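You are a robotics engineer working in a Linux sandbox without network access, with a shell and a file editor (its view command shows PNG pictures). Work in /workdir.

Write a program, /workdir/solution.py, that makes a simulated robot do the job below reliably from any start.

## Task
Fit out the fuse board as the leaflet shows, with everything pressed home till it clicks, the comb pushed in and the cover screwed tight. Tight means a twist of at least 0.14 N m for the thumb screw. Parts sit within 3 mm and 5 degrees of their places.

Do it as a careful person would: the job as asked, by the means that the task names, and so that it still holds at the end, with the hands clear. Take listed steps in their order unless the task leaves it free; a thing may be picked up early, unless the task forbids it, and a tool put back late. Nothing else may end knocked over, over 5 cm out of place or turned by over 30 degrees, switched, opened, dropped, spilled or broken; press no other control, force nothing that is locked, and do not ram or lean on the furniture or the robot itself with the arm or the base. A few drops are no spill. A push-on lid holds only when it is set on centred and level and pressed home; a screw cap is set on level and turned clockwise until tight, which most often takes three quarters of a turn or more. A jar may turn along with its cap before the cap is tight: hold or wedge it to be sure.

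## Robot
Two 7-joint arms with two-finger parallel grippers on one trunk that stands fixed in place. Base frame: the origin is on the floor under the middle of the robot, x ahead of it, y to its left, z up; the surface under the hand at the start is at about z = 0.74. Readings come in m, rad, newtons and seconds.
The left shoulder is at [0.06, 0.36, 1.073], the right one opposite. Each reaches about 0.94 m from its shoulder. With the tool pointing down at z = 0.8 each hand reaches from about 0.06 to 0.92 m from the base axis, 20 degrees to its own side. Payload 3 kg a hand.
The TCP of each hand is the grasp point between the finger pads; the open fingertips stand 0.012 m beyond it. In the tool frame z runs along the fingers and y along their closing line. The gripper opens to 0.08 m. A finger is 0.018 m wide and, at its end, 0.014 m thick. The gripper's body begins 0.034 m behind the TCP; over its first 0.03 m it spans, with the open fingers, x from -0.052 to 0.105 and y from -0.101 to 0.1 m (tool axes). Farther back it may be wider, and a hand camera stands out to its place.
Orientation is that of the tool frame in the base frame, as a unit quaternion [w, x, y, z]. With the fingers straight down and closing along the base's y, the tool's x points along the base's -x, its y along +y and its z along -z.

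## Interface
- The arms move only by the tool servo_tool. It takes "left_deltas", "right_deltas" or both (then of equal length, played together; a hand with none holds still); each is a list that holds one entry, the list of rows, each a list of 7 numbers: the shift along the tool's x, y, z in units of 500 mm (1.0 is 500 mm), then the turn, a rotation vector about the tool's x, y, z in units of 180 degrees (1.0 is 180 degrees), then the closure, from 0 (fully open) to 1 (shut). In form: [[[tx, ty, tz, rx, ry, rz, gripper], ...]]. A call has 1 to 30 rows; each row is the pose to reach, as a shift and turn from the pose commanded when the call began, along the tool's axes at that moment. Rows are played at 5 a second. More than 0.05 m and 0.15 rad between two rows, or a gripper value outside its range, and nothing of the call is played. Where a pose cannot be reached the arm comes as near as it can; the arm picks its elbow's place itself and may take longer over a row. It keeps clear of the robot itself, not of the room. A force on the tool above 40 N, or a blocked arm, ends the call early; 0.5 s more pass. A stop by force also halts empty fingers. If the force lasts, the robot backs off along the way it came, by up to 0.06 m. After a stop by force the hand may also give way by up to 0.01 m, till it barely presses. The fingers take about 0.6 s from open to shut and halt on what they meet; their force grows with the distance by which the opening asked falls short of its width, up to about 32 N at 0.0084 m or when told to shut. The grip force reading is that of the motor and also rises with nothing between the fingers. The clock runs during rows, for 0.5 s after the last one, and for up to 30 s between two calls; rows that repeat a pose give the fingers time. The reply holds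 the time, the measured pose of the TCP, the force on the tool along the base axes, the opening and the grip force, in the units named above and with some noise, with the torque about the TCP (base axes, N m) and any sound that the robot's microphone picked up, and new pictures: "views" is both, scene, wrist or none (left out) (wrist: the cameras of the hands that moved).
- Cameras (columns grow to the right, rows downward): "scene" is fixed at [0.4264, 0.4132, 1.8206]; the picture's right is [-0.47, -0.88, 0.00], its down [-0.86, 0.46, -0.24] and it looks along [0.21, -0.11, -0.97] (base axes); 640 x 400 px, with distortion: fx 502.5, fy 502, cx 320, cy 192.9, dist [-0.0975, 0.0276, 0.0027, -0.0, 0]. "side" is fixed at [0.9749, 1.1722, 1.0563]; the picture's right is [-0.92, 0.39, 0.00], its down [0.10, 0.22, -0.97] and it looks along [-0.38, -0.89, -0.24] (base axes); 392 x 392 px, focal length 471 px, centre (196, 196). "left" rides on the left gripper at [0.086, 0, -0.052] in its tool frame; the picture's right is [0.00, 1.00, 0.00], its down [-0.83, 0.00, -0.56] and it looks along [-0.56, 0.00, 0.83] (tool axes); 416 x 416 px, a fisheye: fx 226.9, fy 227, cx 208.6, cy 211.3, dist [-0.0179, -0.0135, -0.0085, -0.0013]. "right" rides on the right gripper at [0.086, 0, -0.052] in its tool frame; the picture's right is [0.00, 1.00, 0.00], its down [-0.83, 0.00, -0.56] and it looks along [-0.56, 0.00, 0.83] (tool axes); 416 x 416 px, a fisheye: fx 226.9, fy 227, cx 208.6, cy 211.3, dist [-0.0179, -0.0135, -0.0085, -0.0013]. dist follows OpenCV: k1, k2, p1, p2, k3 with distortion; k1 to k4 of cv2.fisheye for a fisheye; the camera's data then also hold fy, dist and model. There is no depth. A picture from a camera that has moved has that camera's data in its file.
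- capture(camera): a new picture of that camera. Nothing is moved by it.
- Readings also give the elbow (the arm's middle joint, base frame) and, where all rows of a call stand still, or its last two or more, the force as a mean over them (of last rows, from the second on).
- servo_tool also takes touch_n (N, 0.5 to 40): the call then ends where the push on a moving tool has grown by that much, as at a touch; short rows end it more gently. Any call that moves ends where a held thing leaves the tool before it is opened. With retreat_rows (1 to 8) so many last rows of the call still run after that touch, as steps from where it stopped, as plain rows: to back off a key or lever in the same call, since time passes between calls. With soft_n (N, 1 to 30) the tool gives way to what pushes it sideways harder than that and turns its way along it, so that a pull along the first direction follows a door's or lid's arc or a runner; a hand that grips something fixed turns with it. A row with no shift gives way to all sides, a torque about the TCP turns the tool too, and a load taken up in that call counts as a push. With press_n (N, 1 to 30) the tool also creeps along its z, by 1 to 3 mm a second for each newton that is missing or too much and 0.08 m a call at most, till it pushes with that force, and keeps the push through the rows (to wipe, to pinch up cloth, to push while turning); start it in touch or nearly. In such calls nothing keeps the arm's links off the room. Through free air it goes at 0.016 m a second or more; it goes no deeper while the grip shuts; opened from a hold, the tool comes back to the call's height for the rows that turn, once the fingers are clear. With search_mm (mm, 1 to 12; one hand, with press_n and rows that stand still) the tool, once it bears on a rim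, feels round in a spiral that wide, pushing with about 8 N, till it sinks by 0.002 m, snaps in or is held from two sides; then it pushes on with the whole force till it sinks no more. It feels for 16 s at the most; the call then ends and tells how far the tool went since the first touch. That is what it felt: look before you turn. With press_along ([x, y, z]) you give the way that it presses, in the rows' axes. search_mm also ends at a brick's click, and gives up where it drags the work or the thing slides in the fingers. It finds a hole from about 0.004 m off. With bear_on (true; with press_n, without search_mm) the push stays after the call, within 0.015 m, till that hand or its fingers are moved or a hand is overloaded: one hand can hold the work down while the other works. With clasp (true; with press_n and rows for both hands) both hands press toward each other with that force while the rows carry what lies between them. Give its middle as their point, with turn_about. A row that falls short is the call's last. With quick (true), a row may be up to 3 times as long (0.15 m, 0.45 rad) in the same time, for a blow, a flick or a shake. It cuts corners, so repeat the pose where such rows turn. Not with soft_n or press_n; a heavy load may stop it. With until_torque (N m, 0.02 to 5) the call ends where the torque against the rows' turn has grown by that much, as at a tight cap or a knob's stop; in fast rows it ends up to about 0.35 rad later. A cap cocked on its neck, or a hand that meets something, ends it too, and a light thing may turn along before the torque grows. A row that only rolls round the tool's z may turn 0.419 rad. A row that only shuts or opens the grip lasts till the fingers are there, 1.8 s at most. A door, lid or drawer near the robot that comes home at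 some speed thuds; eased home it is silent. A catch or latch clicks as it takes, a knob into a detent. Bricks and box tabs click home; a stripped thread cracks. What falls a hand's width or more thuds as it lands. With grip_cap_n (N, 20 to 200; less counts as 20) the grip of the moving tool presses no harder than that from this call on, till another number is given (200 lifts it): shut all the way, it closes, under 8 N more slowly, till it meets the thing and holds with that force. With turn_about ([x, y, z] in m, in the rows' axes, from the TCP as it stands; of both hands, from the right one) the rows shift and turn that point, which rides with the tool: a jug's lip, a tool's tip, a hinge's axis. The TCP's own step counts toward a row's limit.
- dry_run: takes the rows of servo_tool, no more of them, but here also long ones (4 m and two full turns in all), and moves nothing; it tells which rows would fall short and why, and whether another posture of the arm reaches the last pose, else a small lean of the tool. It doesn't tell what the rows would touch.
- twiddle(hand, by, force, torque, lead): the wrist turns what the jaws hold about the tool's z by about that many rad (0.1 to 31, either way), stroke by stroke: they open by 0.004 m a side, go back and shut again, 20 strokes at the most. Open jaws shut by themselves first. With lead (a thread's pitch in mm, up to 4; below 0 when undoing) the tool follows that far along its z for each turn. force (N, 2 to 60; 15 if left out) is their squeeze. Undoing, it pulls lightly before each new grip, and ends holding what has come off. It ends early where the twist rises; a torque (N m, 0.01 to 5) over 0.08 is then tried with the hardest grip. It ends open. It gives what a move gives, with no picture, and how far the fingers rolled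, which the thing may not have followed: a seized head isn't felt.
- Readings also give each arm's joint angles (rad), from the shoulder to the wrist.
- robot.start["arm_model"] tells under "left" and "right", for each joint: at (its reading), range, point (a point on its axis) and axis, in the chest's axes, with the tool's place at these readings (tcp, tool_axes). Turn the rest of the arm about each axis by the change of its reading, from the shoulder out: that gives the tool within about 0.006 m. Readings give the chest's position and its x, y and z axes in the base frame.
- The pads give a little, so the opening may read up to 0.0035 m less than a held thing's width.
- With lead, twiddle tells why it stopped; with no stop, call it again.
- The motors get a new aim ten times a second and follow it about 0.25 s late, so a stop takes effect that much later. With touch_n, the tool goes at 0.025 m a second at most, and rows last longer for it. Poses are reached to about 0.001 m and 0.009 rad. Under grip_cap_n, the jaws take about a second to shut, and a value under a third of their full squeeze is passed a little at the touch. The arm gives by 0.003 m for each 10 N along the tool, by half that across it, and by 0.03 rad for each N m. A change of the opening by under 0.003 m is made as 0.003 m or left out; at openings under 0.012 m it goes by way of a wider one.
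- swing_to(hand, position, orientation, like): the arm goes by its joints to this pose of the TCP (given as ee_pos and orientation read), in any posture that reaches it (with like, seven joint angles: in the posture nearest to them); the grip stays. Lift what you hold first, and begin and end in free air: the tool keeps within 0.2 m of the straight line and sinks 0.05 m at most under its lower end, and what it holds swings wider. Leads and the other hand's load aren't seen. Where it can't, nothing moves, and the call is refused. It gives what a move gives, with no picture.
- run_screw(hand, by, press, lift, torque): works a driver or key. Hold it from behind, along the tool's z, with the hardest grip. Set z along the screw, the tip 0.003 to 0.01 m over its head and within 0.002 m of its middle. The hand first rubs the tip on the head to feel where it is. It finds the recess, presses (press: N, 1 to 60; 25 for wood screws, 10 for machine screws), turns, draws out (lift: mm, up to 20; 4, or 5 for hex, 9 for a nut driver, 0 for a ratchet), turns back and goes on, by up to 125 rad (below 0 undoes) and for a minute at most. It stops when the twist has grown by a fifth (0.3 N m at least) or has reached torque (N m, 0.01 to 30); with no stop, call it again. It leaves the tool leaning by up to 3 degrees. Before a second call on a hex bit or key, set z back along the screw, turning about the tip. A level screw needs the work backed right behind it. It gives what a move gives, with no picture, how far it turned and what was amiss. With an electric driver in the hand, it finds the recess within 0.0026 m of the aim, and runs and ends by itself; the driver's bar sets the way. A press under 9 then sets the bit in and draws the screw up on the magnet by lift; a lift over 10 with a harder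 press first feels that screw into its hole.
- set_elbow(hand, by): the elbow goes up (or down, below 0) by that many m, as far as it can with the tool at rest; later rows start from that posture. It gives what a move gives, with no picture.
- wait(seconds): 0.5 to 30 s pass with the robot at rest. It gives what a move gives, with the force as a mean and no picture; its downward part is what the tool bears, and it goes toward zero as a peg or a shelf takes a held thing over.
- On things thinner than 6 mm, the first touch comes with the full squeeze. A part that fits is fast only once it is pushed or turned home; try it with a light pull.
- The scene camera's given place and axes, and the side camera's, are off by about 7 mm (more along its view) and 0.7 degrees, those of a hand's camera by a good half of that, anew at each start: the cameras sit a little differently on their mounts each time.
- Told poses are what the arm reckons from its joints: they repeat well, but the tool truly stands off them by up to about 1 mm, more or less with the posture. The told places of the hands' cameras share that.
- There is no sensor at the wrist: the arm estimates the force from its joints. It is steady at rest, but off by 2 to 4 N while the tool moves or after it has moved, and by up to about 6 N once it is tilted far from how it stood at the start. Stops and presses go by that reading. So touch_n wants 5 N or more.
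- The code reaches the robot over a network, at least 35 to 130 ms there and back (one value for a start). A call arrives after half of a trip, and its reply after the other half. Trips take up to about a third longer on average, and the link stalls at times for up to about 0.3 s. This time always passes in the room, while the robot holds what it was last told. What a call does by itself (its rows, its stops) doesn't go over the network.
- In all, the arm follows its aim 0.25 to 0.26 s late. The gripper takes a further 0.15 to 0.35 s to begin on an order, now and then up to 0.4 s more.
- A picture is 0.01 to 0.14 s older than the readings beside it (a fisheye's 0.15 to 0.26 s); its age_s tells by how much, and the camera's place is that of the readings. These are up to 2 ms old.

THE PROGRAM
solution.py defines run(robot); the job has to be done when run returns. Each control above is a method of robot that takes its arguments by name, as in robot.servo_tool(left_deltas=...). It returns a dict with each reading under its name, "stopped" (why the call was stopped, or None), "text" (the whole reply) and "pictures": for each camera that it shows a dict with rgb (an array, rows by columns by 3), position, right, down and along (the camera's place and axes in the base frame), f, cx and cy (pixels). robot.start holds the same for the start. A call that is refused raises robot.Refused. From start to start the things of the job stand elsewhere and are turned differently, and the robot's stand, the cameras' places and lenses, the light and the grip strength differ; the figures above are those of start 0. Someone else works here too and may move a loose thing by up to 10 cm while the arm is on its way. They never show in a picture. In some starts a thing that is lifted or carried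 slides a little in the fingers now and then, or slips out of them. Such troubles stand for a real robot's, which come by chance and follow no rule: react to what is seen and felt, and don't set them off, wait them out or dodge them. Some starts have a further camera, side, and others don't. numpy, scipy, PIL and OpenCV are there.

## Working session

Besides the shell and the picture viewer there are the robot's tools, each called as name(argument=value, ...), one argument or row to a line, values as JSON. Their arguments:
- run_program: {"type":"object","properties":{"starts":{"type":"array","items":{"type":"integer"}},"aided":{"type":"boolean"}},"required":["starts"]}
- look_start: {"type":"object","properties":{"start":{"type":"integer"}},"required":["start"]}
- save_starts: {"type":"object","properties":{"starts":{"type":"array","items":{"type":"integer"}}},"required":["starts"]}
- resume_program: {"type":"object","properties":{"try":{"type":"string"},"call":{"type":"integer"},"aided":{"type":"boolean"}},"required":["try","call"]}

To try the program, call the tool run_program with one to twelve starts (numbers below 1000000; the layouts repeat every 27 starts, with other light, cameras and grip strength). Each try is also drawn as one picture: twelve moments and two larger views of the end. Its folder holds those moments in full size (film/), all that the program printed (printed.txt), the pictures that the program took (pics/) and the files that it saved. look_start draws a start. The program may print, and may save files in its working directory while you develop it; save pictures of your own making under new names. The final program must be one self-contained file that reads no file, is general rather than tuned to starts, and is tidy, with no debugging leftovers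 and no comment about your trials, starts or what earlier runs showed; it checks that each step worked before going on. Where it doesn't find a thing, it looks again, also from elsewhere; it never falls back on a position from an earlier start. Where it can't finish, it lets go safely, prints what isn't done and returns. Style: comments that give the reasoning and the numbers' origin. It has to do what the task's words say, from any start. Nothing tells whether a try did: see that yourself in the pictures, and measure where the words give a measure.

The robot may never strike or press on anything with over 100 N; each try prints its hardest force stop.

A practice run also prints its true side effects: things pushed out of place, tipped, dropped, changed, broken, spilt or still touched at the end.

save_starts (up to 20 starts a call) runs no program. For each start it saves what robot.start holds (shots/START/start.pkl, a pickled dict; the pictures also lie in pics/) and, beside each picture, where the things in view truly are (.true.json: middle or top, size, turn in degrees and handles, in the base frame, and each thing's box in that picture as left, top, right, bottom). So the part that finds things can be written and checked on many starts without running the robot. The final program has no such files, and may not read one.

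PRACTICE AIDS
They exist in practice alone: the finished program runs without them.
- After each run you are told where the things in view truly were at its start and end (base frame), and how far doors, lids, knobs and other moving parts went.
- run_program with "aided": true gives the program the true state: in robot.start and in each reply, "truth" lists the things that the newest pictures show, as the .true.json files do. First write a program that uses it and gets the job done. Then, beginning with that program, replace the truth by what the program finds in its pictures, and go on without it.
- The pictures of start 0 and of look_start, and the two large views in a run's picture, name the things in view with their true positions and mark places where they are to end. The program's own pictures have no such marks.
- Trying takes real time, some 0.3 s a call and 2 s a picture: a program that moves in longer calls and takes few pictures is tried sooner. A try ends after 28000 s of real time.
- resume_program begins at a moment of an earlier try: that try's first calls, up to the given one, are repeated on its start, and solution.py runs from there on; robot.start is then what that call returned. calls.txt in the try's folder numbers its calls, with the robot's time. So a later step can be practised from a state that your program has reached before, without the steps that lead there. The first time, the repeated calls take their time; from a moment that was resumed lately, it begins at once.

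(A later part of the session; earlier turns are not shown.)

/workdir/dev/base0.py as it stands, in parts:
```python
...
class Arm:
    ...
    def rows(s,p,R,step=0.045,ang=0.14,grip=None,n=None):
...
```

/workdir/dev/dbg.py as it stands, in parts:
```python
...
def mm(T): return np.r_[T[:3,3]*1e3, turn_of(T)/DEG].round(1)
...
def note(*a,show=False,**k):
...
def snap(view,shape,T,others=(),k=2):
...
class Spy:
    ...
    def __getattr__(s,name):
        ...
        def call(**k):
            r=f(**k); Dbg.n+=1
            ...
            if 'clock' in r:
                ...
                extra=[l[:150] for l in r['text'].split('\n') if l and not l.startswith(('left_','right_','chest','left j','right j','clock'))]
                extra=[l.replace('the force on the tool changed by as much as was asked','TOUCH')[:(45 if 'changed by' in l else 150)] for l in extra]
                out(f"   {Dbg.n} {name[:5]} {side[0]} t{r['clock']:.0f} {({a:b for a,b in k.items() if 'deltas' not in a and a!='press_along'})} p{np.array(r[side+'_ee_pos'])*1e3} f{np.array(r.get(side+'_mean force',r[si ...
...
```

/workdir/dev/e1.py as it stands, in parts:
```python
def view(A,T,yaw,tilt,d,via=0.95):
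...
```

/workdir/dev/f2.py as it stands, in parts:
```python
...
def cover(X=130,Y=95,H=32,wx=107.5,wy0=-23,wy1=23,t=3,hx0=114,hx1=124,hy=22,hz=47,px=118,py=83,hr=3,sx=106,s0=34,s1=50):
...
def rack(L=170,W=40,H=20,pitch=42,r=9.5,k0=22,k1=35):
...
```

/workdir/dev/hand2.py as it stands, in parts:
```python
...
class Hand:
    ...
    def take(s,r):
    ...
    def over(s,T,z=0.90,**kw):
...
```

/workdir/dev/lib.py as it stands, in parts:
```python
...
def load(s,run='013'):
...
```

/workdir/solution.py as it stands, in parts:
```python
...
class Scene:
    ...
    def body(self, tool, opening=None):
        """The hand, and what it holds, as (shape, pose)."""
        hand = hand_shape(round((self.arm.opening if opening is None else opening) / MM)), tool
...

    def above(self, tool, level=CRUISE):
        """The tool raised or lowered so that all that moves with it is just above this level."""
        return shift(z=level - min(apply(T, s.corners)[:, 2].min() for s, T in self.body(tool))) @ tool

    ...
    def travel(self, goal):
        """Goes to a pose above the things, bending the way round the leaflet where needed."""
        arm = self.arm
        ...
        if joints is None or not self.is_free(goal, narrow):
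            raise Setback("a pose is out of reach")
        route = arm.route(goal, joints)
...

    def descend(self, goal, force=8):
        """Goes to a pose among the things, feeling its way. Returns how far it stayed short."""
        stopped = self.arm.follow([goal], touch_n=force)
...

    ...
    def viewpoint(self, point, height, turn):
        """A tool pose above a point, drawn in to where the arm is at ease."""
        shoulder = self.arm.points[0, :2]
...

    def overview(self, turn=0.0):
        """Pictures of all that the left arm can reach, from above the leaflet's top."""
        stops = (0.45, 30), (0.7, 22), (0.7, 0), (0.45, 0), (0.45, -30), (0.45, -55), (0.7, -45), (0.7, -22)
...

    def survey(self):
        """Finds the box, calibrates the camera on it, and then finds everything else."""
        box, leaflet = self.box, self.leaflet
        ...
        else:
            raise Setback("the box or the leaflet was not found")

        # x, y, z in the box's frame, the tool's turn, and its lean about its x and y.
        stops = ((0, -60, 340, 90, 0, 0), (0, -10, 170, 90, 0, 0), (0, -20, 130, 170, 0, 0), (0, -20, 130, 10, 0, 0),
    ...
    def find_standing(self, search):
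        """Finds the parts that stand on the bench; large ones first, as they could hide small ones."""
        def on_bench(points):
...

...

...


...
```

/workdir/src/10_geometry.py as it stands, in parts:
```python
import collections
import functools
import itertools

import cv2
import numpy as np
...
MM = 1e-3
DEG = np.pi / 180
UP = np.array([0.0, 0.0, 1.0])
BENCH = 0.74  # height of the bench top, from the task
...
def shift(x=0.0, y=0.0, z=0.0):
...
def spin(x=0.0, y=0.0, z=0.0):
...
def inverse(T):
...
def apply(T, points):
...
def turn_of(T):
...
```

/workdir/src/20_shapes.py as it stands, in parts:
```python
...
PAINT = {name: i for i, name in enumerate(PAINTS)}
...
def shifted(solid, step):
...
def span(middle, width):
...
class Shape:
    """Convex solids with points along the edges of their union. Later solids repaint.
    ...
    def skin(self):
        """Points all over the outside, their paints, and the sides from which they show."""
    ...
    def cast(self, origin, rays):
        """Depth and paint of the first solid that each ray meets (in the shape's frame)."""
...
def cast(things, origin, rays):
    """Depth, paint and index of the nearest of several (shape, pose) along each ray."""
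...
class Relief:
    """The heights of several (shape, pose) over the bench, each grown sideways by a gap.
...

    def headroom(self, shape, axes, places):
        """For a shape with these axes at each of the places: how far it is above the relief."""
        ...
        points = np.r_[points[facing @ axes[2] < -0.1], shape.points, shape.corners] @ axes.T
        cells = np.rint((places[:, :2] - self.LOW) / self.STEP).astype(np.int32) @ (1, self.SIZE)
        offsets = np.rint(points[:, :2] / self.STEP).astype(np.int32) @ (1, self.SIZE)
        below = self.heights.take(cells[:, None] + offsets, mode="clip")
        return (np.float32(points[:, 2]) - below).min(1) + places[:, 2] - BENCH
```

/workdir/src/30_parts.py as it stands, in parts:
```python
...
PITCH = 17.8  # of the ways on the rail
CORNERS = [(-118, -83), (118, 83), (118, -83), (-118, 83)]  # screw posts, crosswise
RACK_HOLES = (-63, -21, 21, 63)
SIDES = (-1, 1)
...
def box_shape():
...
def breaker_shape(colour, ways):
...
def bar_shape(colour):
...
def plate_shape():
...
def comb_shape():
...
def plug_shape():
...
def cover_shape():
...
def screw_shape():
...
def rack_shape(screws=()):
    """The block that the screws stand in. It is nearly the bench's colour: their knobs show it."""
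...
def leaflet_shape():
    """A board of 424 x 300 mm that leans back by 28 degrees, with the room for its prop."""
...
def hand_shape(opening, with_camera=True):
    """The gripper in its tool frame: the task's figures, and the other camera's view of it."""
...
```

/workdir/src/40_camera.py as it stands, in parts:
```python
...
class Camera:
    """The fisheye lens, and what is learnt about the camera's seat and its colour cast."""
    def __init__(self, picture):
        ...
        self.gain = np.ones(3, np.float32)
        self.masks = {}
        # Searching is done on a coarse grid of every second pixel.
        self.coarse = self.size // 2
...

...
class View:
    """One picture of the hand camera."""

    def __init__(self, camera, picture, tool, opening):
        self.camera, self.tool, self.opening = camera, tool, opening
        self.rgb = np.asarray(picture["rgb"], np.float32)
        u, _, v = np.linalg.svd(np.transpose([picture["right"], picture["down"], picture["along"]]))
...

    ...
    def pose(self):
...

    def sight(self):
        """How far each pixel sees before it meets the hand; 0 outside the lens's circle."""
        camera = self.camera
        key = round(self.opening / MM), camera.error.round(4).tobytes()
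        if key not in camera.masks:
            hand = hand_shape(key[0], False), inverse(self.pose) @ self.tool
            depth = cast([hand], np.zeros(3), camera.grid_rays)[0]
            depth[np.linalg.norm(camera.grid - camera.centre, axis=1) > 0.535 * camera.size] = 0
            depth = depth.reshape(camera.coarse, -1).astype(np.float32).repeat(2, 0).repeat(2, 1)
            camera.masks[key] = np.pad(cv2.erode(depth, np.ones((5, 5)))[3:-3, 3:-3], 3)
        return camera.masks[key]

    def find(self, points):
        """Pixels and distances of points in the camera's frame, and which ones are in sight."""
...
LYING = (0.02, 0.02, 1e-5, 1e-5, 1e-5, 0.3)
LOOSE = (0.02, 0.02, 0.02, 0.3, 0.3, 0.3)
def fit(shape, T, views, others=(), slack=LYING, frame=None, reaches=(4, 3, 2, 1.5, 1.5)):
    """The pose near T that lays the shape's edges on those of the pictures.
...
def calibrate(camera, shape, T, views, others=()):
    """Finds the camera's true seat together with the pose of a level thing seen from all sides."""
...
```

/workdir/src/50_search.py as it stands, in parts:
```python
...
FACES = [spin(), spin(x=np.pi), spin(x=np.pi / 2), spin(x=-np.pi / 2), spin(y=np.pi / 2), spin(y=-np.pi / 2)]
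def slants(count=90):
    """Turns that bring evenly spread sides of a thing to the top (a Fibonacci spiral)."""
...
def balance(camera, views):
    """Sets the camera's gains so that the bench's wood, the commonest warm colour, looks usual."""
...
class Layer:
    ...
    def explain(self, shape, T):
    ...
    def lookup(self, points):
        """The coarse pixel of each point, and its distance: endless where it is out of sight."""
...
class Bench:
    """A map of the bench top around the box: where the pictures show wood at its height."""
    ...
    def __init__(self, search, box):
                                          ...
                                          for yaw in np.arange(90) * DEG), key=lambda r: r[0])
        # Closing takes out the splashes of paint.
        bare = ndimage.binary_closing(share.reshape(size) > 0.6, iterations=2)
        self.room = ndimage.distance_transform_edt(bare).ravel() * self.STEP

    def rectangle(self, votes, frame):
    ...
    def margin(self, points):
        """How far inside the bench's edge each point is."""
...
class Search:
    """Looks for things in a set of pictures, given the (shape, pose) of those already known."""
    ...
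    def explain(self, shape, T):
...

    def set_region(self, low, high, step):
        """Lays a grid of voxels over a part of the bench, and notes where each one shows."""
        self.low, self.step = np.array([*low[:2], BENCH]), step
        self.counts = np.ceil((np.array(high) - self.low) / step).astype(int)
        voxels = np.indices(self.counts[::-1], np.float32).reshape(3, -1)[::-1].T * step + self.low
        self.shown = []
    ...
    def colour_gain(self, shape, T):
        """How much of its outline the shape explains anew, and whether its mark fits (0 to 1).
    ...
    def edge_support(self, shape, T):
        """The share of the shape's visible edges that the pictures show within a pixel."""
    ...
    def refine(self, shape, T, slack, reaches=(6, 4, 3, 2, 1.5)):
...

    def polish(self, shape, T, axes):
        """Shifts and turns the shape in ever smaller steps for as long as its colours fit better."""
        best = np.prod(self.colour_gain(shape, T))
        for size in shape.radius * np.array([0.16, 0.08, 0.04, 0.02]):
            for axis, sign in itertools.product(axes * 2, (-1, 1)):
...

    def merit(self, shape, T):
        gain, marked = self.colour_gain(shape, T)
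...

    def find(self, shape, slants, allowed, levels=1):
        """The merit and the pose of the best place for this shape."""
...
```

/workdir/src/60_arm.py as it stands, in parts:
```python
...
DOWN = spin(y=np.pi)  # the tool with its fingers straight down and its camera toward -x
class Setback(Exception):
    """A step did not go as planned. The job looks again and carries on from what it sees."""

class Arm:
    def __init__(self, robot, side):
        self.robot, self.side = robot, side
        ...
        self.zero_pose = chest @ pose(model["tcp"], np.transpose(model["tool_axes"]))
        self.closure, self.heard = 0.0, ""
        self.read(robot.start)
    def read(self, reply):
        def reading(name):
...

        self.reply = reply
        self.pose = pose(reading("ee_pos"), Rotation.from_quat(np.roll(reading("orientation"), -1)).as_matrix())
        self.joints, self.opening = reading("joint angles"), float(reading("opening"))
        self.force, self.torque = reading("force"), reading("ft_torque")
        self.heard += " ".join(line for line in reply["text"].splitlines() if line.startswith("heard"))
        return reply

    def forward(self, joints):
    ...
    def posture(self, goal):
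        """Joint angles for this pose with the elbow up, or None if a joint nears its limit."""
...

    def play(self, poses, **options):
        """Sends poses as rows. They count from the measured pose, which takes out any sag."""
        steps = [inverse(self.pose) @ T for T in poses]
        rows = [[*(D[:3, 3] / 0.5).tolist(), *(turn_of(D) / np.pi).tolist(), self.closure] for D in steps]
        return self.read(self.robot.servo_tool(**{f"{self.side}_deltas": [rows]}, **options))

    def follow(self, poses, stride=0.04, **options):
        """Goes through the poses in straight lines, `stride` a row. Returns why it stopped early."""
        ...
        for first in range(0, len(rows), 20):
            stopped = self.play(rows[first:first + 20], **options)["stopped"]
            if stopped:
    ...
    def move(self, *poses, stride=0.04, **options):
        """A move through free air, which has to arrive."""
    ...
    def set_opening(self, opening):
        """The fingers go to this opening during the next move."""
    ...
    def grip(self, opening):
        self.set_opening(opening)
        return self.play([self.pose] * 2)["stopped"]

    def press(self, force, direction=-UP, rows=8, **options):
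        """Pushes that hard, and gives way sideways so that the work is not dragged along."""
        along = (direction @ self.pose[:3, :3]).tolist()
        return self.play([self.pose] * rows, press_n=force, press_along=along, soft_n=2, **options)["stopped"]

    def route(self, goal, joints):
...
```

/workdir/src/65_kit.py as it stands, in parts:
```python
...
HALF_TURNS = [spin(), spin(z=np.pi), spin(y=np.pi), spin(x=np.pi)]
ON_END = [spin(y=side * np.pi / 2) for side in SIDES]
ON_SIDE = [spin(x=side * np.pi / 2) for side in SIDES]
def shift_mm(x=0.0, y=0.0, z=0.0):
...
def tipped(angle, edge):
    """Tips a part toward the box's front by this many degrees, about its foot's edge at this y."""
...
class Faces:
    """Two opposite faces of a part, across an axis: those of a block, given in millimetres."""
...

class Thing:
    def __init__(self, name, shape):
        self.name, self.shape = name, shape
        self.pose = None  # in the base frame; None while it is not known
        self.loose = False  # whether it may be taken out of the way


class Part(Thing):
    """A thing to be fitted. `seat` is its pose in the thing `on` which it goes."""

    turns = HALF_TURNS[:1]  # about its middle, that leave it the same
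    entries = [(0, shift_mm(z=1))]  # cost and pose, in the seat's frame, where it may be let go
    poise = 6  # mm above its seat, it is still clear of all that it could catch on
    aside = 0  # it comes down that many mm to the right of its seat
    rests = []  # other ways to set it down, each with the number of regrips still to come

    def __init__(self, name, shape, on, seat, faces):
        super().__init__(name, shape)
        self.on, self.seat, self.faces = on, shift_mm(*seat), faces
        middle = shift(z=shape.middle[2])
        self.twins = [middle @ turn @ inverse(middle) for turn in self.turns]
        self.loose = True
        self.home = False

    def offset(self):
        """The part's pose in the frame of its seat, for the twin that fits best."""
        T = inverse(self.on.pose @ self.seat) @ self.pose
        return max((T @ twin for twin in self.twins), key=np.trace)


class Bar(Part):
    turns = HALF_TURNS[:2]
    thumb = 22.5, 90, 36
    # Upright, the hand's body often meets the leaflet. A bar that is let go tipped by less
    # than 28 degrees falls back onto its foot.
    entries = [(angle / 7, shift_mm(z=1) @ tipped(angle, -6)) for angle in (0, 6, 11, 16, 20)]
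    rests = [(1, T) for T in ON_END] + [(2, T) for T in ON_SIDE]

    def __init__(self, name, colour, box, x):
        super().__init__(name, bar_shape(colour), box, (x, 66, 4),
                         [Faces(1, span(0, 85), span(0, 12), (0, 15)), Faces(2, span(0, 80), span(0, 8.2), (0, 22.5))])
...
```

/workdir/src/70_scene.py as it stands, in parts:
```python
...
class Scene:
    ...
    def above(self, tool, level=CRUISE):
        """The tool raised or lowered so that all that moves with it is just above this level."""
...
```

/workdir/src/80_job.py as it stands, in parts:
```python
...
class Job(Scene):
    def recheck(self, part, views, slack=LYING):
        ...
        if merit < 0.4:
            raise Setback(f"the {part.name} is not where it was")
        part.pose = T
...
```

```bash
cd /workdir && cat > /tmp/ed.py <<'E'
def sub(p,a,b,n=1):
    s=open(p).read(); assert s.count(a)>=1,(p,a); open(p,'w').write(s.replace(a,b) if n==0 else s.replace(a,b,n))
def between(p,a,b,new):
    s=open(p).read(); i=s.index(a); j=len(s) if b is None else s.index(b,i); open(p,'w').write(s[:i]+new+s[j:])
E
python - <<'E'
exec(open('/tmp/ed.py').read())
p='src/40_camera.py'
sub(p,"        self.masks = {}\n","")
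sub(p,'''    """One picture of the hand camera."""

    def __init__(self, camera, picture, tool, opening):
        self.camera, self.tool, self.opening = camera, tool, opening
''','''    """One picture of the hand camera. `body` is what moves with it, as (shape, pose)."""

    def __init__(self, camera, picture, body):
        self.camera, self.body = camera, body
        self.mask = self.mask_pose = None
''')
between(p,"    def sight(self):","    def find(self, points):",'''    def sight(self):
        """How far each pixel sees before it meets the hand; 0 outside the lens's circle."""
        camera = self.camera
        if not np.array_equal(self.mask_pose, self.pose):
            body = [(shape, inverse(self.pose) @ T) for shape, T in self.body]
            depth = cast(body, np.zeros(3), camera.grid_rays)[0]
            depth[np.linalg.norm(camera.grid - camera.centre, axis=1) > 0.535 * camera.size] = 0
            depth = depth.reshape(camera.coarse, -1).astype(np.float32).repeat(2, 0).repeat(2, 1)
            self.mask, self.mask_pose = np.pad(cv2.erode(depth, np.ones((5, 5)))[3:-3, 3:-3], 3), self.pose
        return self.mask

''')

p='src/50_search.py'
sub(p,'''        # Closing takes out the splashes of paint.
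        bare = ndimage.binary_closing(share.reshape(size) > 0.6, iterations=2)
        self.room = ndimage.distance_transform_edt(bare).ravel() * self.STEP
''','''        # What the known things hide is bare once they are gone. Closing takes out splashes of paint.
        bare = ndimage.binary_closing(((share > 0.55) | (seen == 0)).reshape(size), iterations=2)
        self.room = np.minimum(ndimage.distance_transform_edt(bare).ravel() * self.STEP, self.margin(self.points))
''')
sub(p,'''    def set_region(self, low, high, step):
        """Lays a grid of voxels over a part of the bench, and notes where each one shows."""
        self.low, self.step = np.array([*low[:2], BENCH]), step
        self.counts = np.ceil((np.array(high) - self.low) / step).astype(int)
''','''    def shows(self, shape, T):
        """Whether at least two of the pictures have a good part of this shape in plain view."""
        points = apply(T, shape.skin[0][:100])
        lookups = [(layer, *layer.lookup(points)) for layer in self.layers]
        return sum(np.mean(distance < np.minimum(layer.depth[index], 0.45)) > 0.6
                   for layer, index, distance in lookups) > 1

    def set_region(self, middle, reach, height, step):
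        """Lays a grid of voxels over a square of the bench, and notes where each one shows."""
        self.low, self.step = np.array([*(middle[:2] - reach), BENCH]), step
        self.counts = np.ceil(np.array([2 * reach, 2 * reach, height]) / step).astype(int)
''')
between(p,"    def find(self, shape, slants, allowed, levels=1):",None,'''    def relocate(self, shape, T):
        """The merit and the pose of a shape that is expected within a few millimetres of T."""
        near = self.refine(shape, T, LYING)
        if self.edge_support(shape, near) < 0.5:
            far = self.refine(shape, T, LYING, (16, 12, 9, 6, 4, 3, 2, 1.5))
            near = max(near, far, key=lambda X: self.edge_support(shape, X))
        return self.merit(shape, near), near

    def find(self, shape, slants, allowed, levels=1):
        """The merit and the pose of the best place for this shape.

        With one level it lies on the bench; with more, it may be anywhere up to that many voxels above.
        """
        guesses = self.guesses(shape, slants, levels, allowed, 40 * min(levels, 3), 4 if levels == 1 else 2)
        guesses.sort(key=lambda T: -np.prod(self.colour_gain(shape, T)))
        slack, axes = (LYING, [0, 1, 5]) if levels == 1 else (LOOSE, [0, 1, 2, 3, 4, 5])
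        fitted = [self.refine(shape, T, slack) for T in guesses[:4 * min(levels, 3)]]
        found = [(self.merit(shape, T), T) for T in fitted]
        if max(f[0] for f in found) < 1:
            fitted = [self.refine(shape, self.polish(shape, T, axes), slack) for T in guesses[:2]]
            found += [(self.merit(shape, T), T) for T in fitted]
        return max(found, key=lambda f: f[0])
''')

p='src/60_arm.py'
sub(p,'''class Arm:
''','''class NoWay(Setback):
    """A pose cannot be reached, and the arm has not moved."""


class Arm:
''')
sub(p,'''        self.closure, self.heard = 0.0, ""''','''        self.closure = 0.0
        self.clicked = False  # a part has snapped in, and has not popped out again''')
sub(p,'''        self.heard += " ".join(line for line in reply["text"].splitlines() if line.startswith("heard"))
        return reply
''','''        for sound in re.findall("snap|pop", " ".join(re.findall("heard:.*", reply["text"]))):
            self.clicked = sound == "snap"
        return reply["stopped"]
''')
sub(p,'''        self.reply = reply
''','')
sub(p,'''        self.force, self.torque = reading("force"), reading("ft_torque")
''','')
sub(p,'''        """Sends poses as rows. They count from the measured pose, which takes out any sag."""''','''        """Sends poses as rows, and returns why they stopped early, if they did.

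        The rows count from the measured pose, which takes out any sag.
        """''')
sub(p,'''        return self.read(self.robot.servo_tool(**{f"{self.side}_deltas": [rows]}, **options))
''','''        stopped = self.read(self.robot.servo_tool(**{f"{self.side}_deltas": [rows]}, **options))
        if stopped and "left the tool" in stopped:
            raise Setback("the part slipped out of the fingers")
        return stopped
''')
sub(p,'''**options)["stopped"]''','''**options)''',0)
sub(p,'''        return self.play([self.pose] * 2)["stopped"]''','''        self.play([self.pose] * 2)''')
sub(p,'''    def press(self, force, direction=-UP, rows=8, **options):
        """Pushes that hard, and gives way sideways so that the work is not dragged along."""
        along = (direction @ self.pose[:3, :3]).tolist()
        return self.play([self.pose] * rows, press_n=force, press_along=along, soft_n=2, **options)
''','''    def press(self, force):
        """Pushes down that hard, and gives way sideways so that the work is not dragged along."""
        self.play([self.pose] * 8, press_n=force, press_along=(-self.pose[2, :3]).tolist(), soft_n=2)

    def feel_round(self, width):
        """Feels for the opening that a part bears beside, in a spiral of that many millimetres."""
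        self.play([self.pose] * 2, press_n=8, press_along=(-self.pose[2, :3]).tolist(), search_mm=width)

    def twiddle(self, by, torque, pitch):
        """Turns a knob. Returns how far, and whether it came to a stop at that torque."""
        reply = self.robot.twiddle(hand=self.side, by=by, torque=torque, lead=pitch)
        stopped = self.read(reply)
        self.set_opening(self.opening)
        return reply["fingers rolled"], "rose to the torque" in (stopped or "")
''')
sub('src/10_geometry.py',"import itertools\n","import itertools\nimport re\n")
E
grep -n "twiddle" -A12 runs/020_start2/log.txt | grep -o "fingers ro.*" | head -3; python - <<'E'
import pickle
s=pickle.load(open('/workdir/shots/2/start.pkl','rb')); print(list(s.keys()), s['stopped'])
E
```

```text
fingers rolled: 16.93|strokes: 6 tool=[ -1.2  -0.2  40.2 104.3 146.4  -0.7]
fingers rolled: 15.708', 'strokes: 6']
fingers rolled: 15.708|strokes: 6 tool=[  -0.8    0.6   39.8 -105.3 -145.5    1.5]
['stopped', 'text', 'clock', 'left_ee_pos', 'left_orientation', 'left_force', 'left_ft_torque', 'left_opening', 'left_finger_force', 'left_joint angles', 'left_elbow', 'right_ee_pos', 'right_orientation', 'right_force', 'right_ft_torque', 'right_opening', 'right_finger_force', 'right_joint angles', 'right_elbow', 'chest position', 'chest axes', 'pictures', 'arm_model'] None
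```

```bash
cd /workdir && python - <<'E'
exec(open('/tmp/ed.py').read())
p='src/65_kit.py'
between(p,"class Thing:",None,'''class Thing:
    loose = False  # whether it may be taken out of the way
    lies = FACES[:1]  # the ways in which it can lie on a flat top

    def __init__(self, name, shape):
        self.name, self.shape = name, shape
        self.pose = None  # in the base frame; None while it is not known
        self.near = None  # where to look for it first
        self.not_at = []  # places where it was looked for in vain

    def middle(self):
        return apply(self.pose, self.shape.middle)

    def lose(self, why):
        """Forgets the pose, and gives the Setback to raise."""
        self.near, self.pose, self.not_at = self.middle(), None, []
        return Setback(f"the {self.name} {why}")


class Part(Thing):
    """A thing to be fitted. `seat` is its place in the box; lengths here are in millimetres."""

    loose = True
    lies = FACES
    turns = HALF_TURNS[:1]  # about its middle, that leave it the same
    keyed = True  # whether its turn about the vertical matters
    clicks = True
    resting = 0, 0, 1.5  # from its seat, where it stays when it is put in but not yet pushed home
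    leeway = 2.5, 2.5, 2.5  # around the way from there to the seat
    entries = [(0, spin())]  # cost and pose, counted from there, where it may be let go
    poise = 5  # that high above, it is still clear of all that it could catch on
    aside = 0  # it comes down that far to the right, clear of its neighbour
    rests = [(0, spin())]  # ways to set it down on the bench, with the number of regrips still to come

    def __init__(self, name, kind, shape, box, seat, faces):
        super().__init__(name, shape)
        self.kind, self.box, self.seat, self.faces = kind, box, shift_mm(*seat), faces
        middle = shift(z=shape.middle[2])
        self.twins = [middle @ turn @ inverse(middle) for turn in self.turns]
        self.home = False

    def place(self):
        """Where it rests in the box, in the base frame."""
        return self.box.pose @ self.seat @ shift_mm(*self.resting)

    def offset(self):
        """The part's pose in the frame of its seat, for the twin that fits best."""
        T = inverse(self.box.pose @ self.seat) @ self.pose
        return max((T @ twin for twin in self.twins), key=np.trace)

    def is_in_place(self):
        offset, half = self.offset(), np.array(self.resting) / 2
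        straight = np.linalg.norm(turn_of(offset)[:3 if self.keyed else 2]) < 5 * DEG
        return straight and (abs(offset[:3, 3] / MM - half) < abs(half) + self.leeway).all()

    def join_box(self):
        """The part is home: from now on it is a piece of the box, and helps to measure it."""
        box = self.box
        box.shape = Shape(box.shape.solids + [shifted(s, self.seat[:3, 3]) for s in self.shape.solids], 4)
        self.home, self.pose, self.near = True, None, None


# `thumb` is how the fingertips press a part: the height, the tool's turn, and the opening.

class Bar(Part):
    turns = HALF_TURNS[:2]
    thumb = 22.5, 90, 36
    # Upright, the hand's body often meets the leaflet. A bar that is let go tipped by less
    # than 28 degrees falls back onto its foot.
    entries = [(angle / 7, tipped(angle, -6)) for angle in (0, 6, 11, 16, 20)]
    rests = Part.rests + [(1, T) for T in ON_END] + [(2, T) for T in ON_SIDE]

    def __init__(self, name, colour, box, x):
        faces = [Faces(1, span(0, 85), span(0, 12), (0, 15)), Faces(2, span(0, 80), span(0, 8.2), (0, 22.5))]
        super().__init__(name, name, bar_shape(colour), box, (x, 66, 4), faces)


class Plate(Part):
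    turns = HALF_TURNS
    clicks = False
    resting, leeway = (0, 0, 0), (2.5, 2.5, 12)
    thumb = 25.5, 90, 16
    poise = 28
    # Held by its ends, it goes in until the fingertips are just above the wall.
    entries = [(height / 20, shift_mm(z=height)) for height in (0.5, 8, 11, 14)]
    rests = Part.rests + [(0.1, spin(x=side * 13 * DEG)) for side in SIDES] + [(1, ON_END[0]), (1, ON_END[1])]

    def __init__(self, name, box, x):
        faces = [Faces(axis, span(0, 64), span(0, 11), (0, 25.5)) for axis in range(3)]
        super().__init__(name, "plate", plate_shape(), box, (x, 93.5, 8.5), faces)


class Breaker(Part):
    thumb = 49.3, 0, 51
    poise, aside = 7.5, 3
    rests = Part.rests + [(1, T) for T in ON_END + ON_SIDE]

    def __init__(self, name, colour, box, first, ways=1):
        xs = span(0, ways * PITCH - 0.35)
        faces = [Faces(1, xs, span(0, 44.85), (49.3, 67.4)), Faces(0, xs, span(0, 82), (5.5, 49.3), cost=1),
                 Faces(0, xs, span(0, 44.85), (30, 67.4), cost=1)]
        faces += [Faces(2, xs, span(side * 31.7, 18.6), (0, 49.3), cost=1) for side in SIDES]
        seat = way(first + (ways - 1) / 2), 0, 5.8
        super().__init__(name, (colour, ways), breaker_shape(colour, ways), box, seat, faces)


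class Comb(Part):
    turns = HALF_TURNS[::2]
    lies = FACES + [spin(x=-35 * DEG), spin(x=-145 * DEG)]  # the last two: on the tips of its pins
    clicks = False
    # It is laid on the ribs where a finger still fits between its spine and the breakers.
    resting = 0, -22.5, 0
    entries = [(angle / 10, shift_mm(z=0.3) @ tipped(angle, -10.1)) for angle in (5, 10, 15)]
    rests = Part.rests + [(1, T) for T in ON_END]

    def __init__(self, box):
        faces = [Faces(axis, span(0, 123.5), (-10.1, -2.4), (0, 16)) for axis in (1, 2)]
        super().__init__("comb", "comb", comb_shape(), box, (way(7), -38.6, 25.4), faces)


class Cover(Part):
    lies = FACES[:1]
    clicks = False
    resting, poise = (0, 0, 0), 33

    def __init__(self, box):
        faces = [Faces(0, span(side * 118.85, 11.7), span(0, 42), (31, 47)) for side in SIDES]
        super().__init__("cover", "cover", cover_shape(), box, (0, 0, 33.5), faces)


class Plug(Part):
    turns = HALF_TURNS[:2]
    thumb = 17, 0, 10
    resting, poise, aside = (0, 0, 1), 7, 3
    # Tipped by less than 45 degrees, it falls onto the nearest face.
    rests = [(regrips + abs(tip) / 100, spin(y=(turn + tip) * DEG))
             for regrips, turn in ((0, 0), (1, 90), (1, -90)) for tip in (0, -25, 25)]

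    def __init__(self, name, box, number):
        xs = span(0, 17.1)
        faces = [Faces(1, xs, span(0, 44.5), (7, 17)), Faces(1, xs, span(0, 51.6), (0, 17), cost=1),
                 Faces(0, xs, span(0, 44.5), (0, 17), cost=0.5), Faces(2, xs, span(0, 44.5), (0, 17))]
        super().__init__(name, "plug", plug_shape(), box, (way(number), 0, 59.5), faces)


class Screw(Part):
    turns = [spin(z=k * np.pi / 3) for k in range(6)]
    lies = FACES[:2] + [spin(x=69 * DEG)]  # the last one: on its tip and the knob's rim
    keyed = clicks = False
    resting, poise = (0, 0, 4.2), 14  # on the start of its thread, which is six turns of 0.7 mm long
    rests = [(abs(angle - 69) / 100, spin(x=angle * DEG) @ turn) for turn in turns for angle in (45, 69, 112)]

    def __init__(self, name, box, corner):
        faces = [Faces(0, span(0, 19.6), span(0, 14), (20, 31.2), turn=k * np.pi / 6) for k in range(6)]
        super().__init__(name, "screw", screw_shape(), box, (*corner, 49.4), faces)


def leaflet_order(box):
    """The parts in the order of the leaflet's ten steps."""
    singles = enumerate(("yellow", "blue", "grey", "grey", "red", "green"), 5)
    return [Bar("neutral bar", "blue", box, -52), Bar("earth bar", "green", box, 52),
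            Plate("left entry plate", box, -50), Plate("right entry plate", box, 50),
            Breaker("main switch", "red", box, 1, 2), Breaker("residual current switch", "blue", box, 3, 2),
            *(Breaker(f"{colour} breaker {number}", colour, box, number) for number, colour in singles),
            Comb(box), Cover(box),
            *(Plug(f"blanking plug {number}", box, number) for number in (11, 12)),
            *(Screw(f"thumb screw {number}", box, corner) for number, corner in enumerate(CORNERS, 1))]
''')
sub('src/30_parts.py',"CORNERS = [(-118, -83), (118, 83), (118, -83), (-118, 83)]","CORNERS = [(-118, 83), (118, -83), (118, 83), (-118, -83)]")
p='src/50_search.py'
between(p,"    def polish(self, shape, T, axes):","    def merit(self, shape, T):",'''    def polish(self, shape, T, axes, frame=None):
        """Shifts and turns the shape in ever smaller steps for as long as its colours fit better.

        The axes (0 to 2 shift, 3 to 5 turn) are those of `frame`, as in `fit`.
        """
        best = np.prod(self.colour_gain(shape, T))
        for size in min(shape.radius, 0.05) * np.array([0.16, 0.08, 0.04, 0.02]):
            for axis, sign in itertools.product(axes * 2, (-1, 1)):
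                change = np.eye(6)[axis] * sign * size
                for _ in range(4):
                    pivot = shift(*apply(T, shape.middle)) if frame is None else frame
                    moved = pivot @ pose(change[:3], change[3:] / shape.radius) @ inverse(pivot) @ T
                    gain = np.prod(self.colour_gain(shape, moved))
                    if gain <= best:
                        break
                    best, T = gain, moved
        return T

''')
sub(p,"for size in min(shape.radius, 0.05) *","for size in shape.radius *")
sub('src/20_shapes.py','''    def headroom(self, shape, axes, places):''','''    def cells(self, offsets):
        return np.rint(offsets[:, :2] / self.STEP).astype(np.int32) @ (1, self.SIZE)

    def at(self, places):
        return self.heights.take(self.cells(places[:, :2] - self.LOW), mode="clip")

    def headroom(self, shape, axes, places):''')
sub('src/20_shapes.py','''        cells = np.rint((places[:, :2] - self.LOW) / self.STEP).astype(np.int32) @ (1, self.SIZE)
        offsets = np.rint(points[:, :2] / self.STEP).astype(np.int32) @ (1, self.SIZE)
        below = self.heights.take(cells[:, None] + offsets, mode="clip")
''','''        below = self.heights.take(self.cells(places[:, :2] - self.LOW)[:, None] + self.cells(points), mode="clip")
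''')
E
cat > src/70_scene.py <<'E'


# --------------------------------------------------------------------------------------
# What is known about the bench, and how the left hand gets about in it and looks at it.
# --------------------------------------------------------------------------------------

CRUISE = BENCH + 95 * MM  # nothing but the leaflet stands higher than 82 mm
# Merits: a thing in plain view has 1.2 to 1.6 at its true pose, one in shade or before its own
# colour 0.7 and more, and a wrong pose under 0.5.
SURE, FOUND = 1.15, 0.6
GRIPPED = (0.01, 0.0003, 0.01, 0.01, 0.2, 0.01)  # a held part can only slide and turn between the pads
LEVELS = 20  # voxels of 4 mm, up to the top of the full box


class Scene:
    def __init__(self, robot):
        self.robot = robot
        self.arm, self.helper = Arm(robot, "left"), Arm(robot, "right")
        self.camera = Camera(robot.start["pictures"]["left"])
        self.box, self.leaflet = Thing("box", box_shape()), Thing("leaflet", leaflet_shape())
        self.rack = Thing("rack", rack_shape())
        self.parts = leaflet_order(self.box)
        self.bench = None
        self.held = None  # the part in the hand
        self.in_hand = None  # and its pose in the tool frame
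        self.chance = np.random.default_rng(0)  # so that a second look comes from other sides

    def known(self, *without):
        return [t for t in (self.box, self.leaflet, self.rack, *self.parts)
                if t.pose is not None and t is not self.held and t not in without]

    def solids(self, *without):
        return [(t.shape, t.pose) for t in self.known(*without)]

    def missing(self):
        return [p for p in self.parts if p.pose is None and not p.home]

    # Getting about

    def body(self, tool):
        """The hand, and what it holds, as (shape, pose)."""
        hand = hand_shape(round(self.arm.opening / MM)), tool
        return [hand] + ([(self.held.shape, tool @ self.in_hand)] if self.held else [])

    def above(self, tool, level=CRUISE):
        """The tool raised or lowered so that all that moves with it is just above this level."""
        return shift(z=level - min(apply(T, s.corners)[:, 2].min() for s, T in self.body(tool))) @ tool

    def is_free(self, tool, relief):
        return all(relief.headroom(shape, T[:3, :3], T[None, :3, 3])[0] > 2 * MM for shape, T in self.body(tool))

    def rise(self, level=CRUISE):
        goal = self.above(self.arm.pose, level)
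        if goal[2, 3] > self.arm.pose[2, 3] + 3 * MM:
            self.arm.follow([goal], stride=0.02)

    def travel(self, goal):
        """Goes to a pose above the things, bending the way round the leaflet where needed."""
        arm = self.arm
        joints = arm.posture(goal)
        wide, narrow = (Relief(self.solids(), gap) for gap in (12 * MM, 1 * MM))
        if joints is None or not self.is_free(goal, narrow):
            raise NoWay("a pose is out of reach")
        route = arm.route(goal, joints)
        route = [max(T, self.above(T), key=lambda X: X[2, 3]) for T in route[:-1]] + [goal]
        bulge = np.sqrt(np.sin(np.pi * np.arange(1, len(route) + 1) / len(route)).clip(0))
        away = -self.leaflet.pose[:3, 1] if self.leaflet.pose is not None else UP
        for relief, detour in itertools.product((wide, narrow), (0, 0.03, 0.06, 0.1, 0.15)):
            way = [shift(*(share * detour * away)) @ T for share, T in zip(bulge, route)]
            if all(self.is_free(T, relief) for T in way[:-1]):
                return arm.move(*way)
        raise NoWay("there is no free way")

    def descend(self, goal, force=8):
        """Goes to a pose among the things, feeling its way. Returns how far it stayed short."""
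        stopped = self.arm.follow([goal], touch_n=force)
        if stopped and "changed by as much" not in stopped:
            raise Setback(stopped)
        return np.linalg.norm(goal[:3, 3] - self.arm.pose[:3, 3])

    # Looking

    def look(self):
        """A picture from where the hand is. It also shows whether a held part has slid."""
        picture = self.robot.capture(camera="left")["pictures"]["left"]
        hand = [(hand_shape(round(self.arm.opening / MM), False), self.arm.pose)]
        if self.held:
            self.check_hold(View(self.camera, picture, hand))
        return View(self.camera, picture, hand + self.body(self.arm.pose)[1:])

    def look_from(self, tools, count=99):
        """Pictures from so many of the poses as can be reached."""
        views = []
        for tool in tools:
            if len(views) < count:
                with contextlib.suppress(NoWay):
                    self.travel(max(tool, self.above(tool), key=lambda T: T[2, 3]))
                    views.append(self.look())
        return views

    def viewpoint(self, point, height, turn):
        """A tool pose above a point, drawn in to where the arm is at ease."""
        shoulder = self.arm.points[0, :2]
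        bearing = np.arctan2(*(point[:2] - shoulder)[::-1])
        radius = np.clip(np.linalg.norm(point[:2] - shoulder), 0.37, 0.76)
        return shift(*shoulder, BENCH + height) @ spin(z=bearing) @ shift(x=radius) @ spin(z=turn) @ DOWN

    def overview(self, turn):
        """Pictures of all that the left arm can reach, from above the leaflet's top."""
        stops = (0.45, 30), (0.7, 22), (0.7, 0), (0.45, 0), (0.45, -30), (0.45, -55), (0.7, -45), (0.7, -22)
        points = [self.arm.points[0] + spin(z=bearing * DEG)[:3, 0] * radius for radius, bearing in stops]
        return self.look_from([self.viewpoint(point, 0.34, turn) for point in points])

    def look_round(self, point):
        """Pictures of a place from four sides; from higher up where the leaflet is in the way."""
        views = []
        for turn in (np.array([-135, -45, 45, 135]) + self.chance.uniform(-10, 10, 4)) * DEG:
            # The camera looks ahead of the fingers, so the hand stands back a little.
            views += self.look_from([self.viewpoint(point, height, turn) @ shift(x=back) for height, back in
                                     ((0.16, 0.04), (0.16, 0), (0.24, 0.04), (0.24, 0), (0.34, 0))], 1)
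        return views

    def look_at_box(self):
        """Measures the box from over each end, as the hand stands when it holds the cover."""
        stops = (100, 90), (-100, 90), (0, 0), (0, 180)
        self.measure(self.box, self.look_from(
            [self.box.pose @ shift_mm(x, -10, 130) @ spin(z=turn * DEG) @ DOWN for x, turn in stops], 2))

    def measure(self, thing, views):
        """Refines a thing's pose by new pictures. If they do not show it there, it is lost."""
        search = Search(views, self.solids(thing))
        merit, T = search.relocate(thing.shape, thing.pose)
        note("measure", thing.name, merit=merit, edges=search.edge_support(thing.shape, T), moved=mm(inverse(thing.pose) @ T))
        snap(views, thing.shape, T, self.solids(thing))
        # The box fills the picture, so its colours fit even when it has been moved: edges decide.
        if merit < FOUND or thing is self.box and search.edge_support(thing.shape, T) < 0.3:
            raise thing.lose("is not where it was")
        thing.pose = T

    def check_hold(self, view):
        """Finds the held part between the fingers. If it has slid, the step has to be thought over."""
        shape, tool = self.held.shape, self.arm.pose
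        search = Search([view], self.solids())
        expected = tool @ self.in_hand

        def settle(T):
            T = fit(shape, T, [view], search.known, GRIPPED, tool)
            return search.merit(shape, T), T

        # It keeps its place unless another one fits clearly better.
        merit, T = settle(expected)
        turns = (0,) if search.edge_support(shape, T) > 0.45 else (0, -35, 35, -70, 70)
        slid = [settle(search.polish(shape, tool @ spin(y=turn * DEG) @ self.in_hand, [2, 4, 0], tool)) for turn in turns]
        merit, T = max([(merit + 0.12, T)] + slid, key=lambda found: found[0])
        (before, _, shown), (after, _, _) = (view.find(apply(inverse(view.pose) @ X, shape.points)) for X in (expected, T))
        drift = np.median(np.linalg.norm(after - before, axis=1)[shown]) if shown.any() else 0
        note("hold", self.held.name, merit=merit, edges=search.edge_support(shape, T), drift=drift, moved=mm(inverse(tool) @ T @ inverse(self.in_hand)))
        snap([view], shape, T, search.known)
        # One picture tells the distance of a small part only to 3 mm, and its turn to 3 degrees,
        # which is 3 pixels at its edges: under that, the pose from before the grip is the better one.
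        if drift > 3 or isinstance(self.held, Cover):
            self.in_hand = inverse(tool) @ T
        if drift > 3:
            raise Setback(f"the {self.held.name} has slid in the fingers")

    # Finding

    def on_bench(self, points):
        return self.bench.margin(points) > 0

    def survey(self):
        """Finds the box, calibrates the camera on it, and then finds everything else."""
        box, leaflet = self.box, self.leaflet
        # Both hands go up above the leaflet, and the right one out of the way to its own side.
        for arm in (self.helper, self.arm):
            arm.move(shift(z=BENCH + 0.35 - arm.pose[2, 3]) @ arm.pose)
        self.helper.move(shift(*self.helper.points[0, :2], BENCH + 0.35) @ shift(0.3, -0.1) @ DOWN)
        self.camera.error, views = np.eye(4), []
        for turn in (0, 90 * DEG, -60 * DEG):
            box.pose = leaflet.pose = None
            views += self.overview(turn)
            balance(self.camera, views)
            search = Search(views)
            search.set_region(np.array([0.7, 0.3]), 0.55, 0.27, 12 * MM)
            merits = []
            for thing in (box, leaflet):
                merit, thing.pose = search.find(thing.shape, thing.lies, lambda points: points[..., 0] > 0)
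                search.explain(thing.shape, thing.pose)
                merits.append(merit)
            note("survey", merits=np.round(merits, 2).tolist())
            if min(merits) > FOUND:
                break
        else:
            raise Setback("the box or the leaflet was not found")

        # x, y, z in the box's frame, the tool's turn, and its lean about its x and y.
        stops = ((0, -60, 340, 90, 0, 0), (0, -10, 170, 90, 0, 0), (0, -20, 130, 170, 0, 0), (0, -20, 130, 10, 0, 0),
                 (0, -30, 135, 90, 25, 0), (0, -30, 135, 90, -25, 0), (0, -60, 130, 90, 0, 25), (0, 0, 130, 90, 0, -20))
        close = self.look_from([box.pose @ shift_mm(x, y, z) @ spin(z=turn * DEG) @ DOWN @ spin(x=a * DEG, y=b * DEG)
                                for x, y, z, turn, a, b in stops])
        box.pose = calibrate(self.camera, box.shape, box.pose, close, self.solids(box))
        self.measure(box, close)
        search = Search(views + close, self.solids(leaflet))
        leaflet.pose = search.refine(leaflet.shape, leaflet.pose, LYING)
        search.explain(leaflet.shape, leaflet.pose)
        self.bench = Bench(search, box.pose)
        self.find_standing(search)
        self.bench = Bench(search, box.pose)

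    def find_standing(self, search):
        """Finds the parts that stand on the bench; large ones first, as they could hide small ones."""
        def order(part):
            return isinstance(part, Plug), part.shape.mark == PAINT["grey"], -np.prod(part.shape.high - part.shape.low)

        search.set_region(self.box.middle(), 0.52, 0.085, 4 * MM)
        merit, T = search.find(rack_shape(RACK_HOLES), FACES[:1], self.on_bench)
        note("found rack", merit=merit, at=mm(T))
        # These pictures are from far off, and each find is looked at again before it is gripped.
        if merit > FOUND / 2:
            self.rack.pose = T
            search.explain(rack_shape(RACK_HOLES), T)
            for screw, x in zip((p for p in self.parts if isinstance(p, Screw)), RACK_HOLES):
                screw.pose = T @ shift_mm(x, 0, 6)
        for part in sorted((p for p in self.parts if not isinstance(p, Screw)), key=order):
            merit, T = search.find(part.shape, FACES[:1], self.on_bench)
            note("found", part.name, merit=merit, at=mm(T))
            if merit > FOUND / 2:
                part.pose = T
                search.explain(part.shape, T)

    def seek(self, search, thing, point):
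        """The merit and the pose of a thing that may have fallen anyhow near this point."""
        shape = thing.shape
        search.set_region(point, 0.22, 0.15, max(4 * MM, shape.radius / 20))
        found = [search.find(shape, thing.lies, self.on_bench)]
        if thing.loose:
            # It may also lie on something, or lean against it.
            levels = round(LEVELS * 4 * MM / search.step)
            if found[0][0] < SURE:
                found.append(search.find(shape, thing.lies, self.on_bench, levels))
            merit, T = max(found, key=lambda f: f[0])
            if merit < SURE:
                search.set_region(apply(T, shape.middle), shape.radius + 0.04, 0.15, search.step)
                found.append(search.find(shape, slants(), self.on_bench, levels))
            T = search.refine(shape, max(found, key=lambda f: f[0])[1], LOOSE)
            found.append((search.merit(shape, T), T))
            # Flat on the bench is the likeliest, and is measured best.
            found[0] = found[0][0] + 0.08, found[0][1]
        note("seek", thing.name, found=[(round(m, 2), mm(T).tolist()) for m, T in found])
        return max(found, key=lambda f: f[0])

    def review(self, point):
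        """Looks round a point, checks the known things there, and seeks those that are missing."""
        views = self.look_round(point)
        keep(self, views, point)
        search = Search(views, [(self.leaflet.shape, self.leaflet.pose)])
        for things in ([self.box], [p for p in self.parts if not p.home and p is not self.held]):
            for thing in things:
                if thing.pose is not None and search.shows(thing.shape, thing.pose):
                    merit, thing.pose = search.relocate(thing.shape, thing.pose)
                    note("review", thing.name, merit=merit)
                    if merit < FOUND:
                        thing.lose("has been moved")
            for thing in things:
                if thing.pose is not None:
                    search.explain(thing.shape, thing.pose)
            for thing in things:
                if thing.pose is None and thing.near is not None and np.linalg.norm((thing.near - point)[:2]) < 0.25:
                    merit, T = self.seek(search, thing, point)
                    snap(views, thing.shape, T, search.known, 4)
                    if merit > FOUND:
                        thing.pose, thing.near = T, None
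                        search.explain(thing.shape, T)

    def find_again(self, thing):
        """Looks for a thing where it was last, and then all over the bench."""
        def untried(points):
            return np.all([self.on_bench(points)] + [np.linalg.norm(points[..., :2] - place[:2], axis=-1) > 0.08
                                                     for place in thing.not_at], 0)

        last = thing.near
        if last is not None:
            self.review(last)
        if thing.pose is None:
            search = Search(self.overview(self.chance.uniform(-1.5, 1.5)), self.solids())
            search.set_region(self.bench.points.mean(0), 0.55, 0.1, max(4 * MM, thing.shape.radius / 20))
            levels = 3 if isinstance(thing, Screw) else 1  # it may stand in the rack
            thing.near = apply(search.find(thing.shape, thing.lies, untried, levels)[1], thing.shape.middle)
            thing.not_at.append(thing.near)
            self.review(thing.near)
        if thing.pose is None:
            thing.near = last
            raise Setback(f"the {thing.name} was not found")
E
sed -i 's/^import collections$/import collections\nimport contextlib/' src/10_geometry.py
```

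```text
(no output)
```

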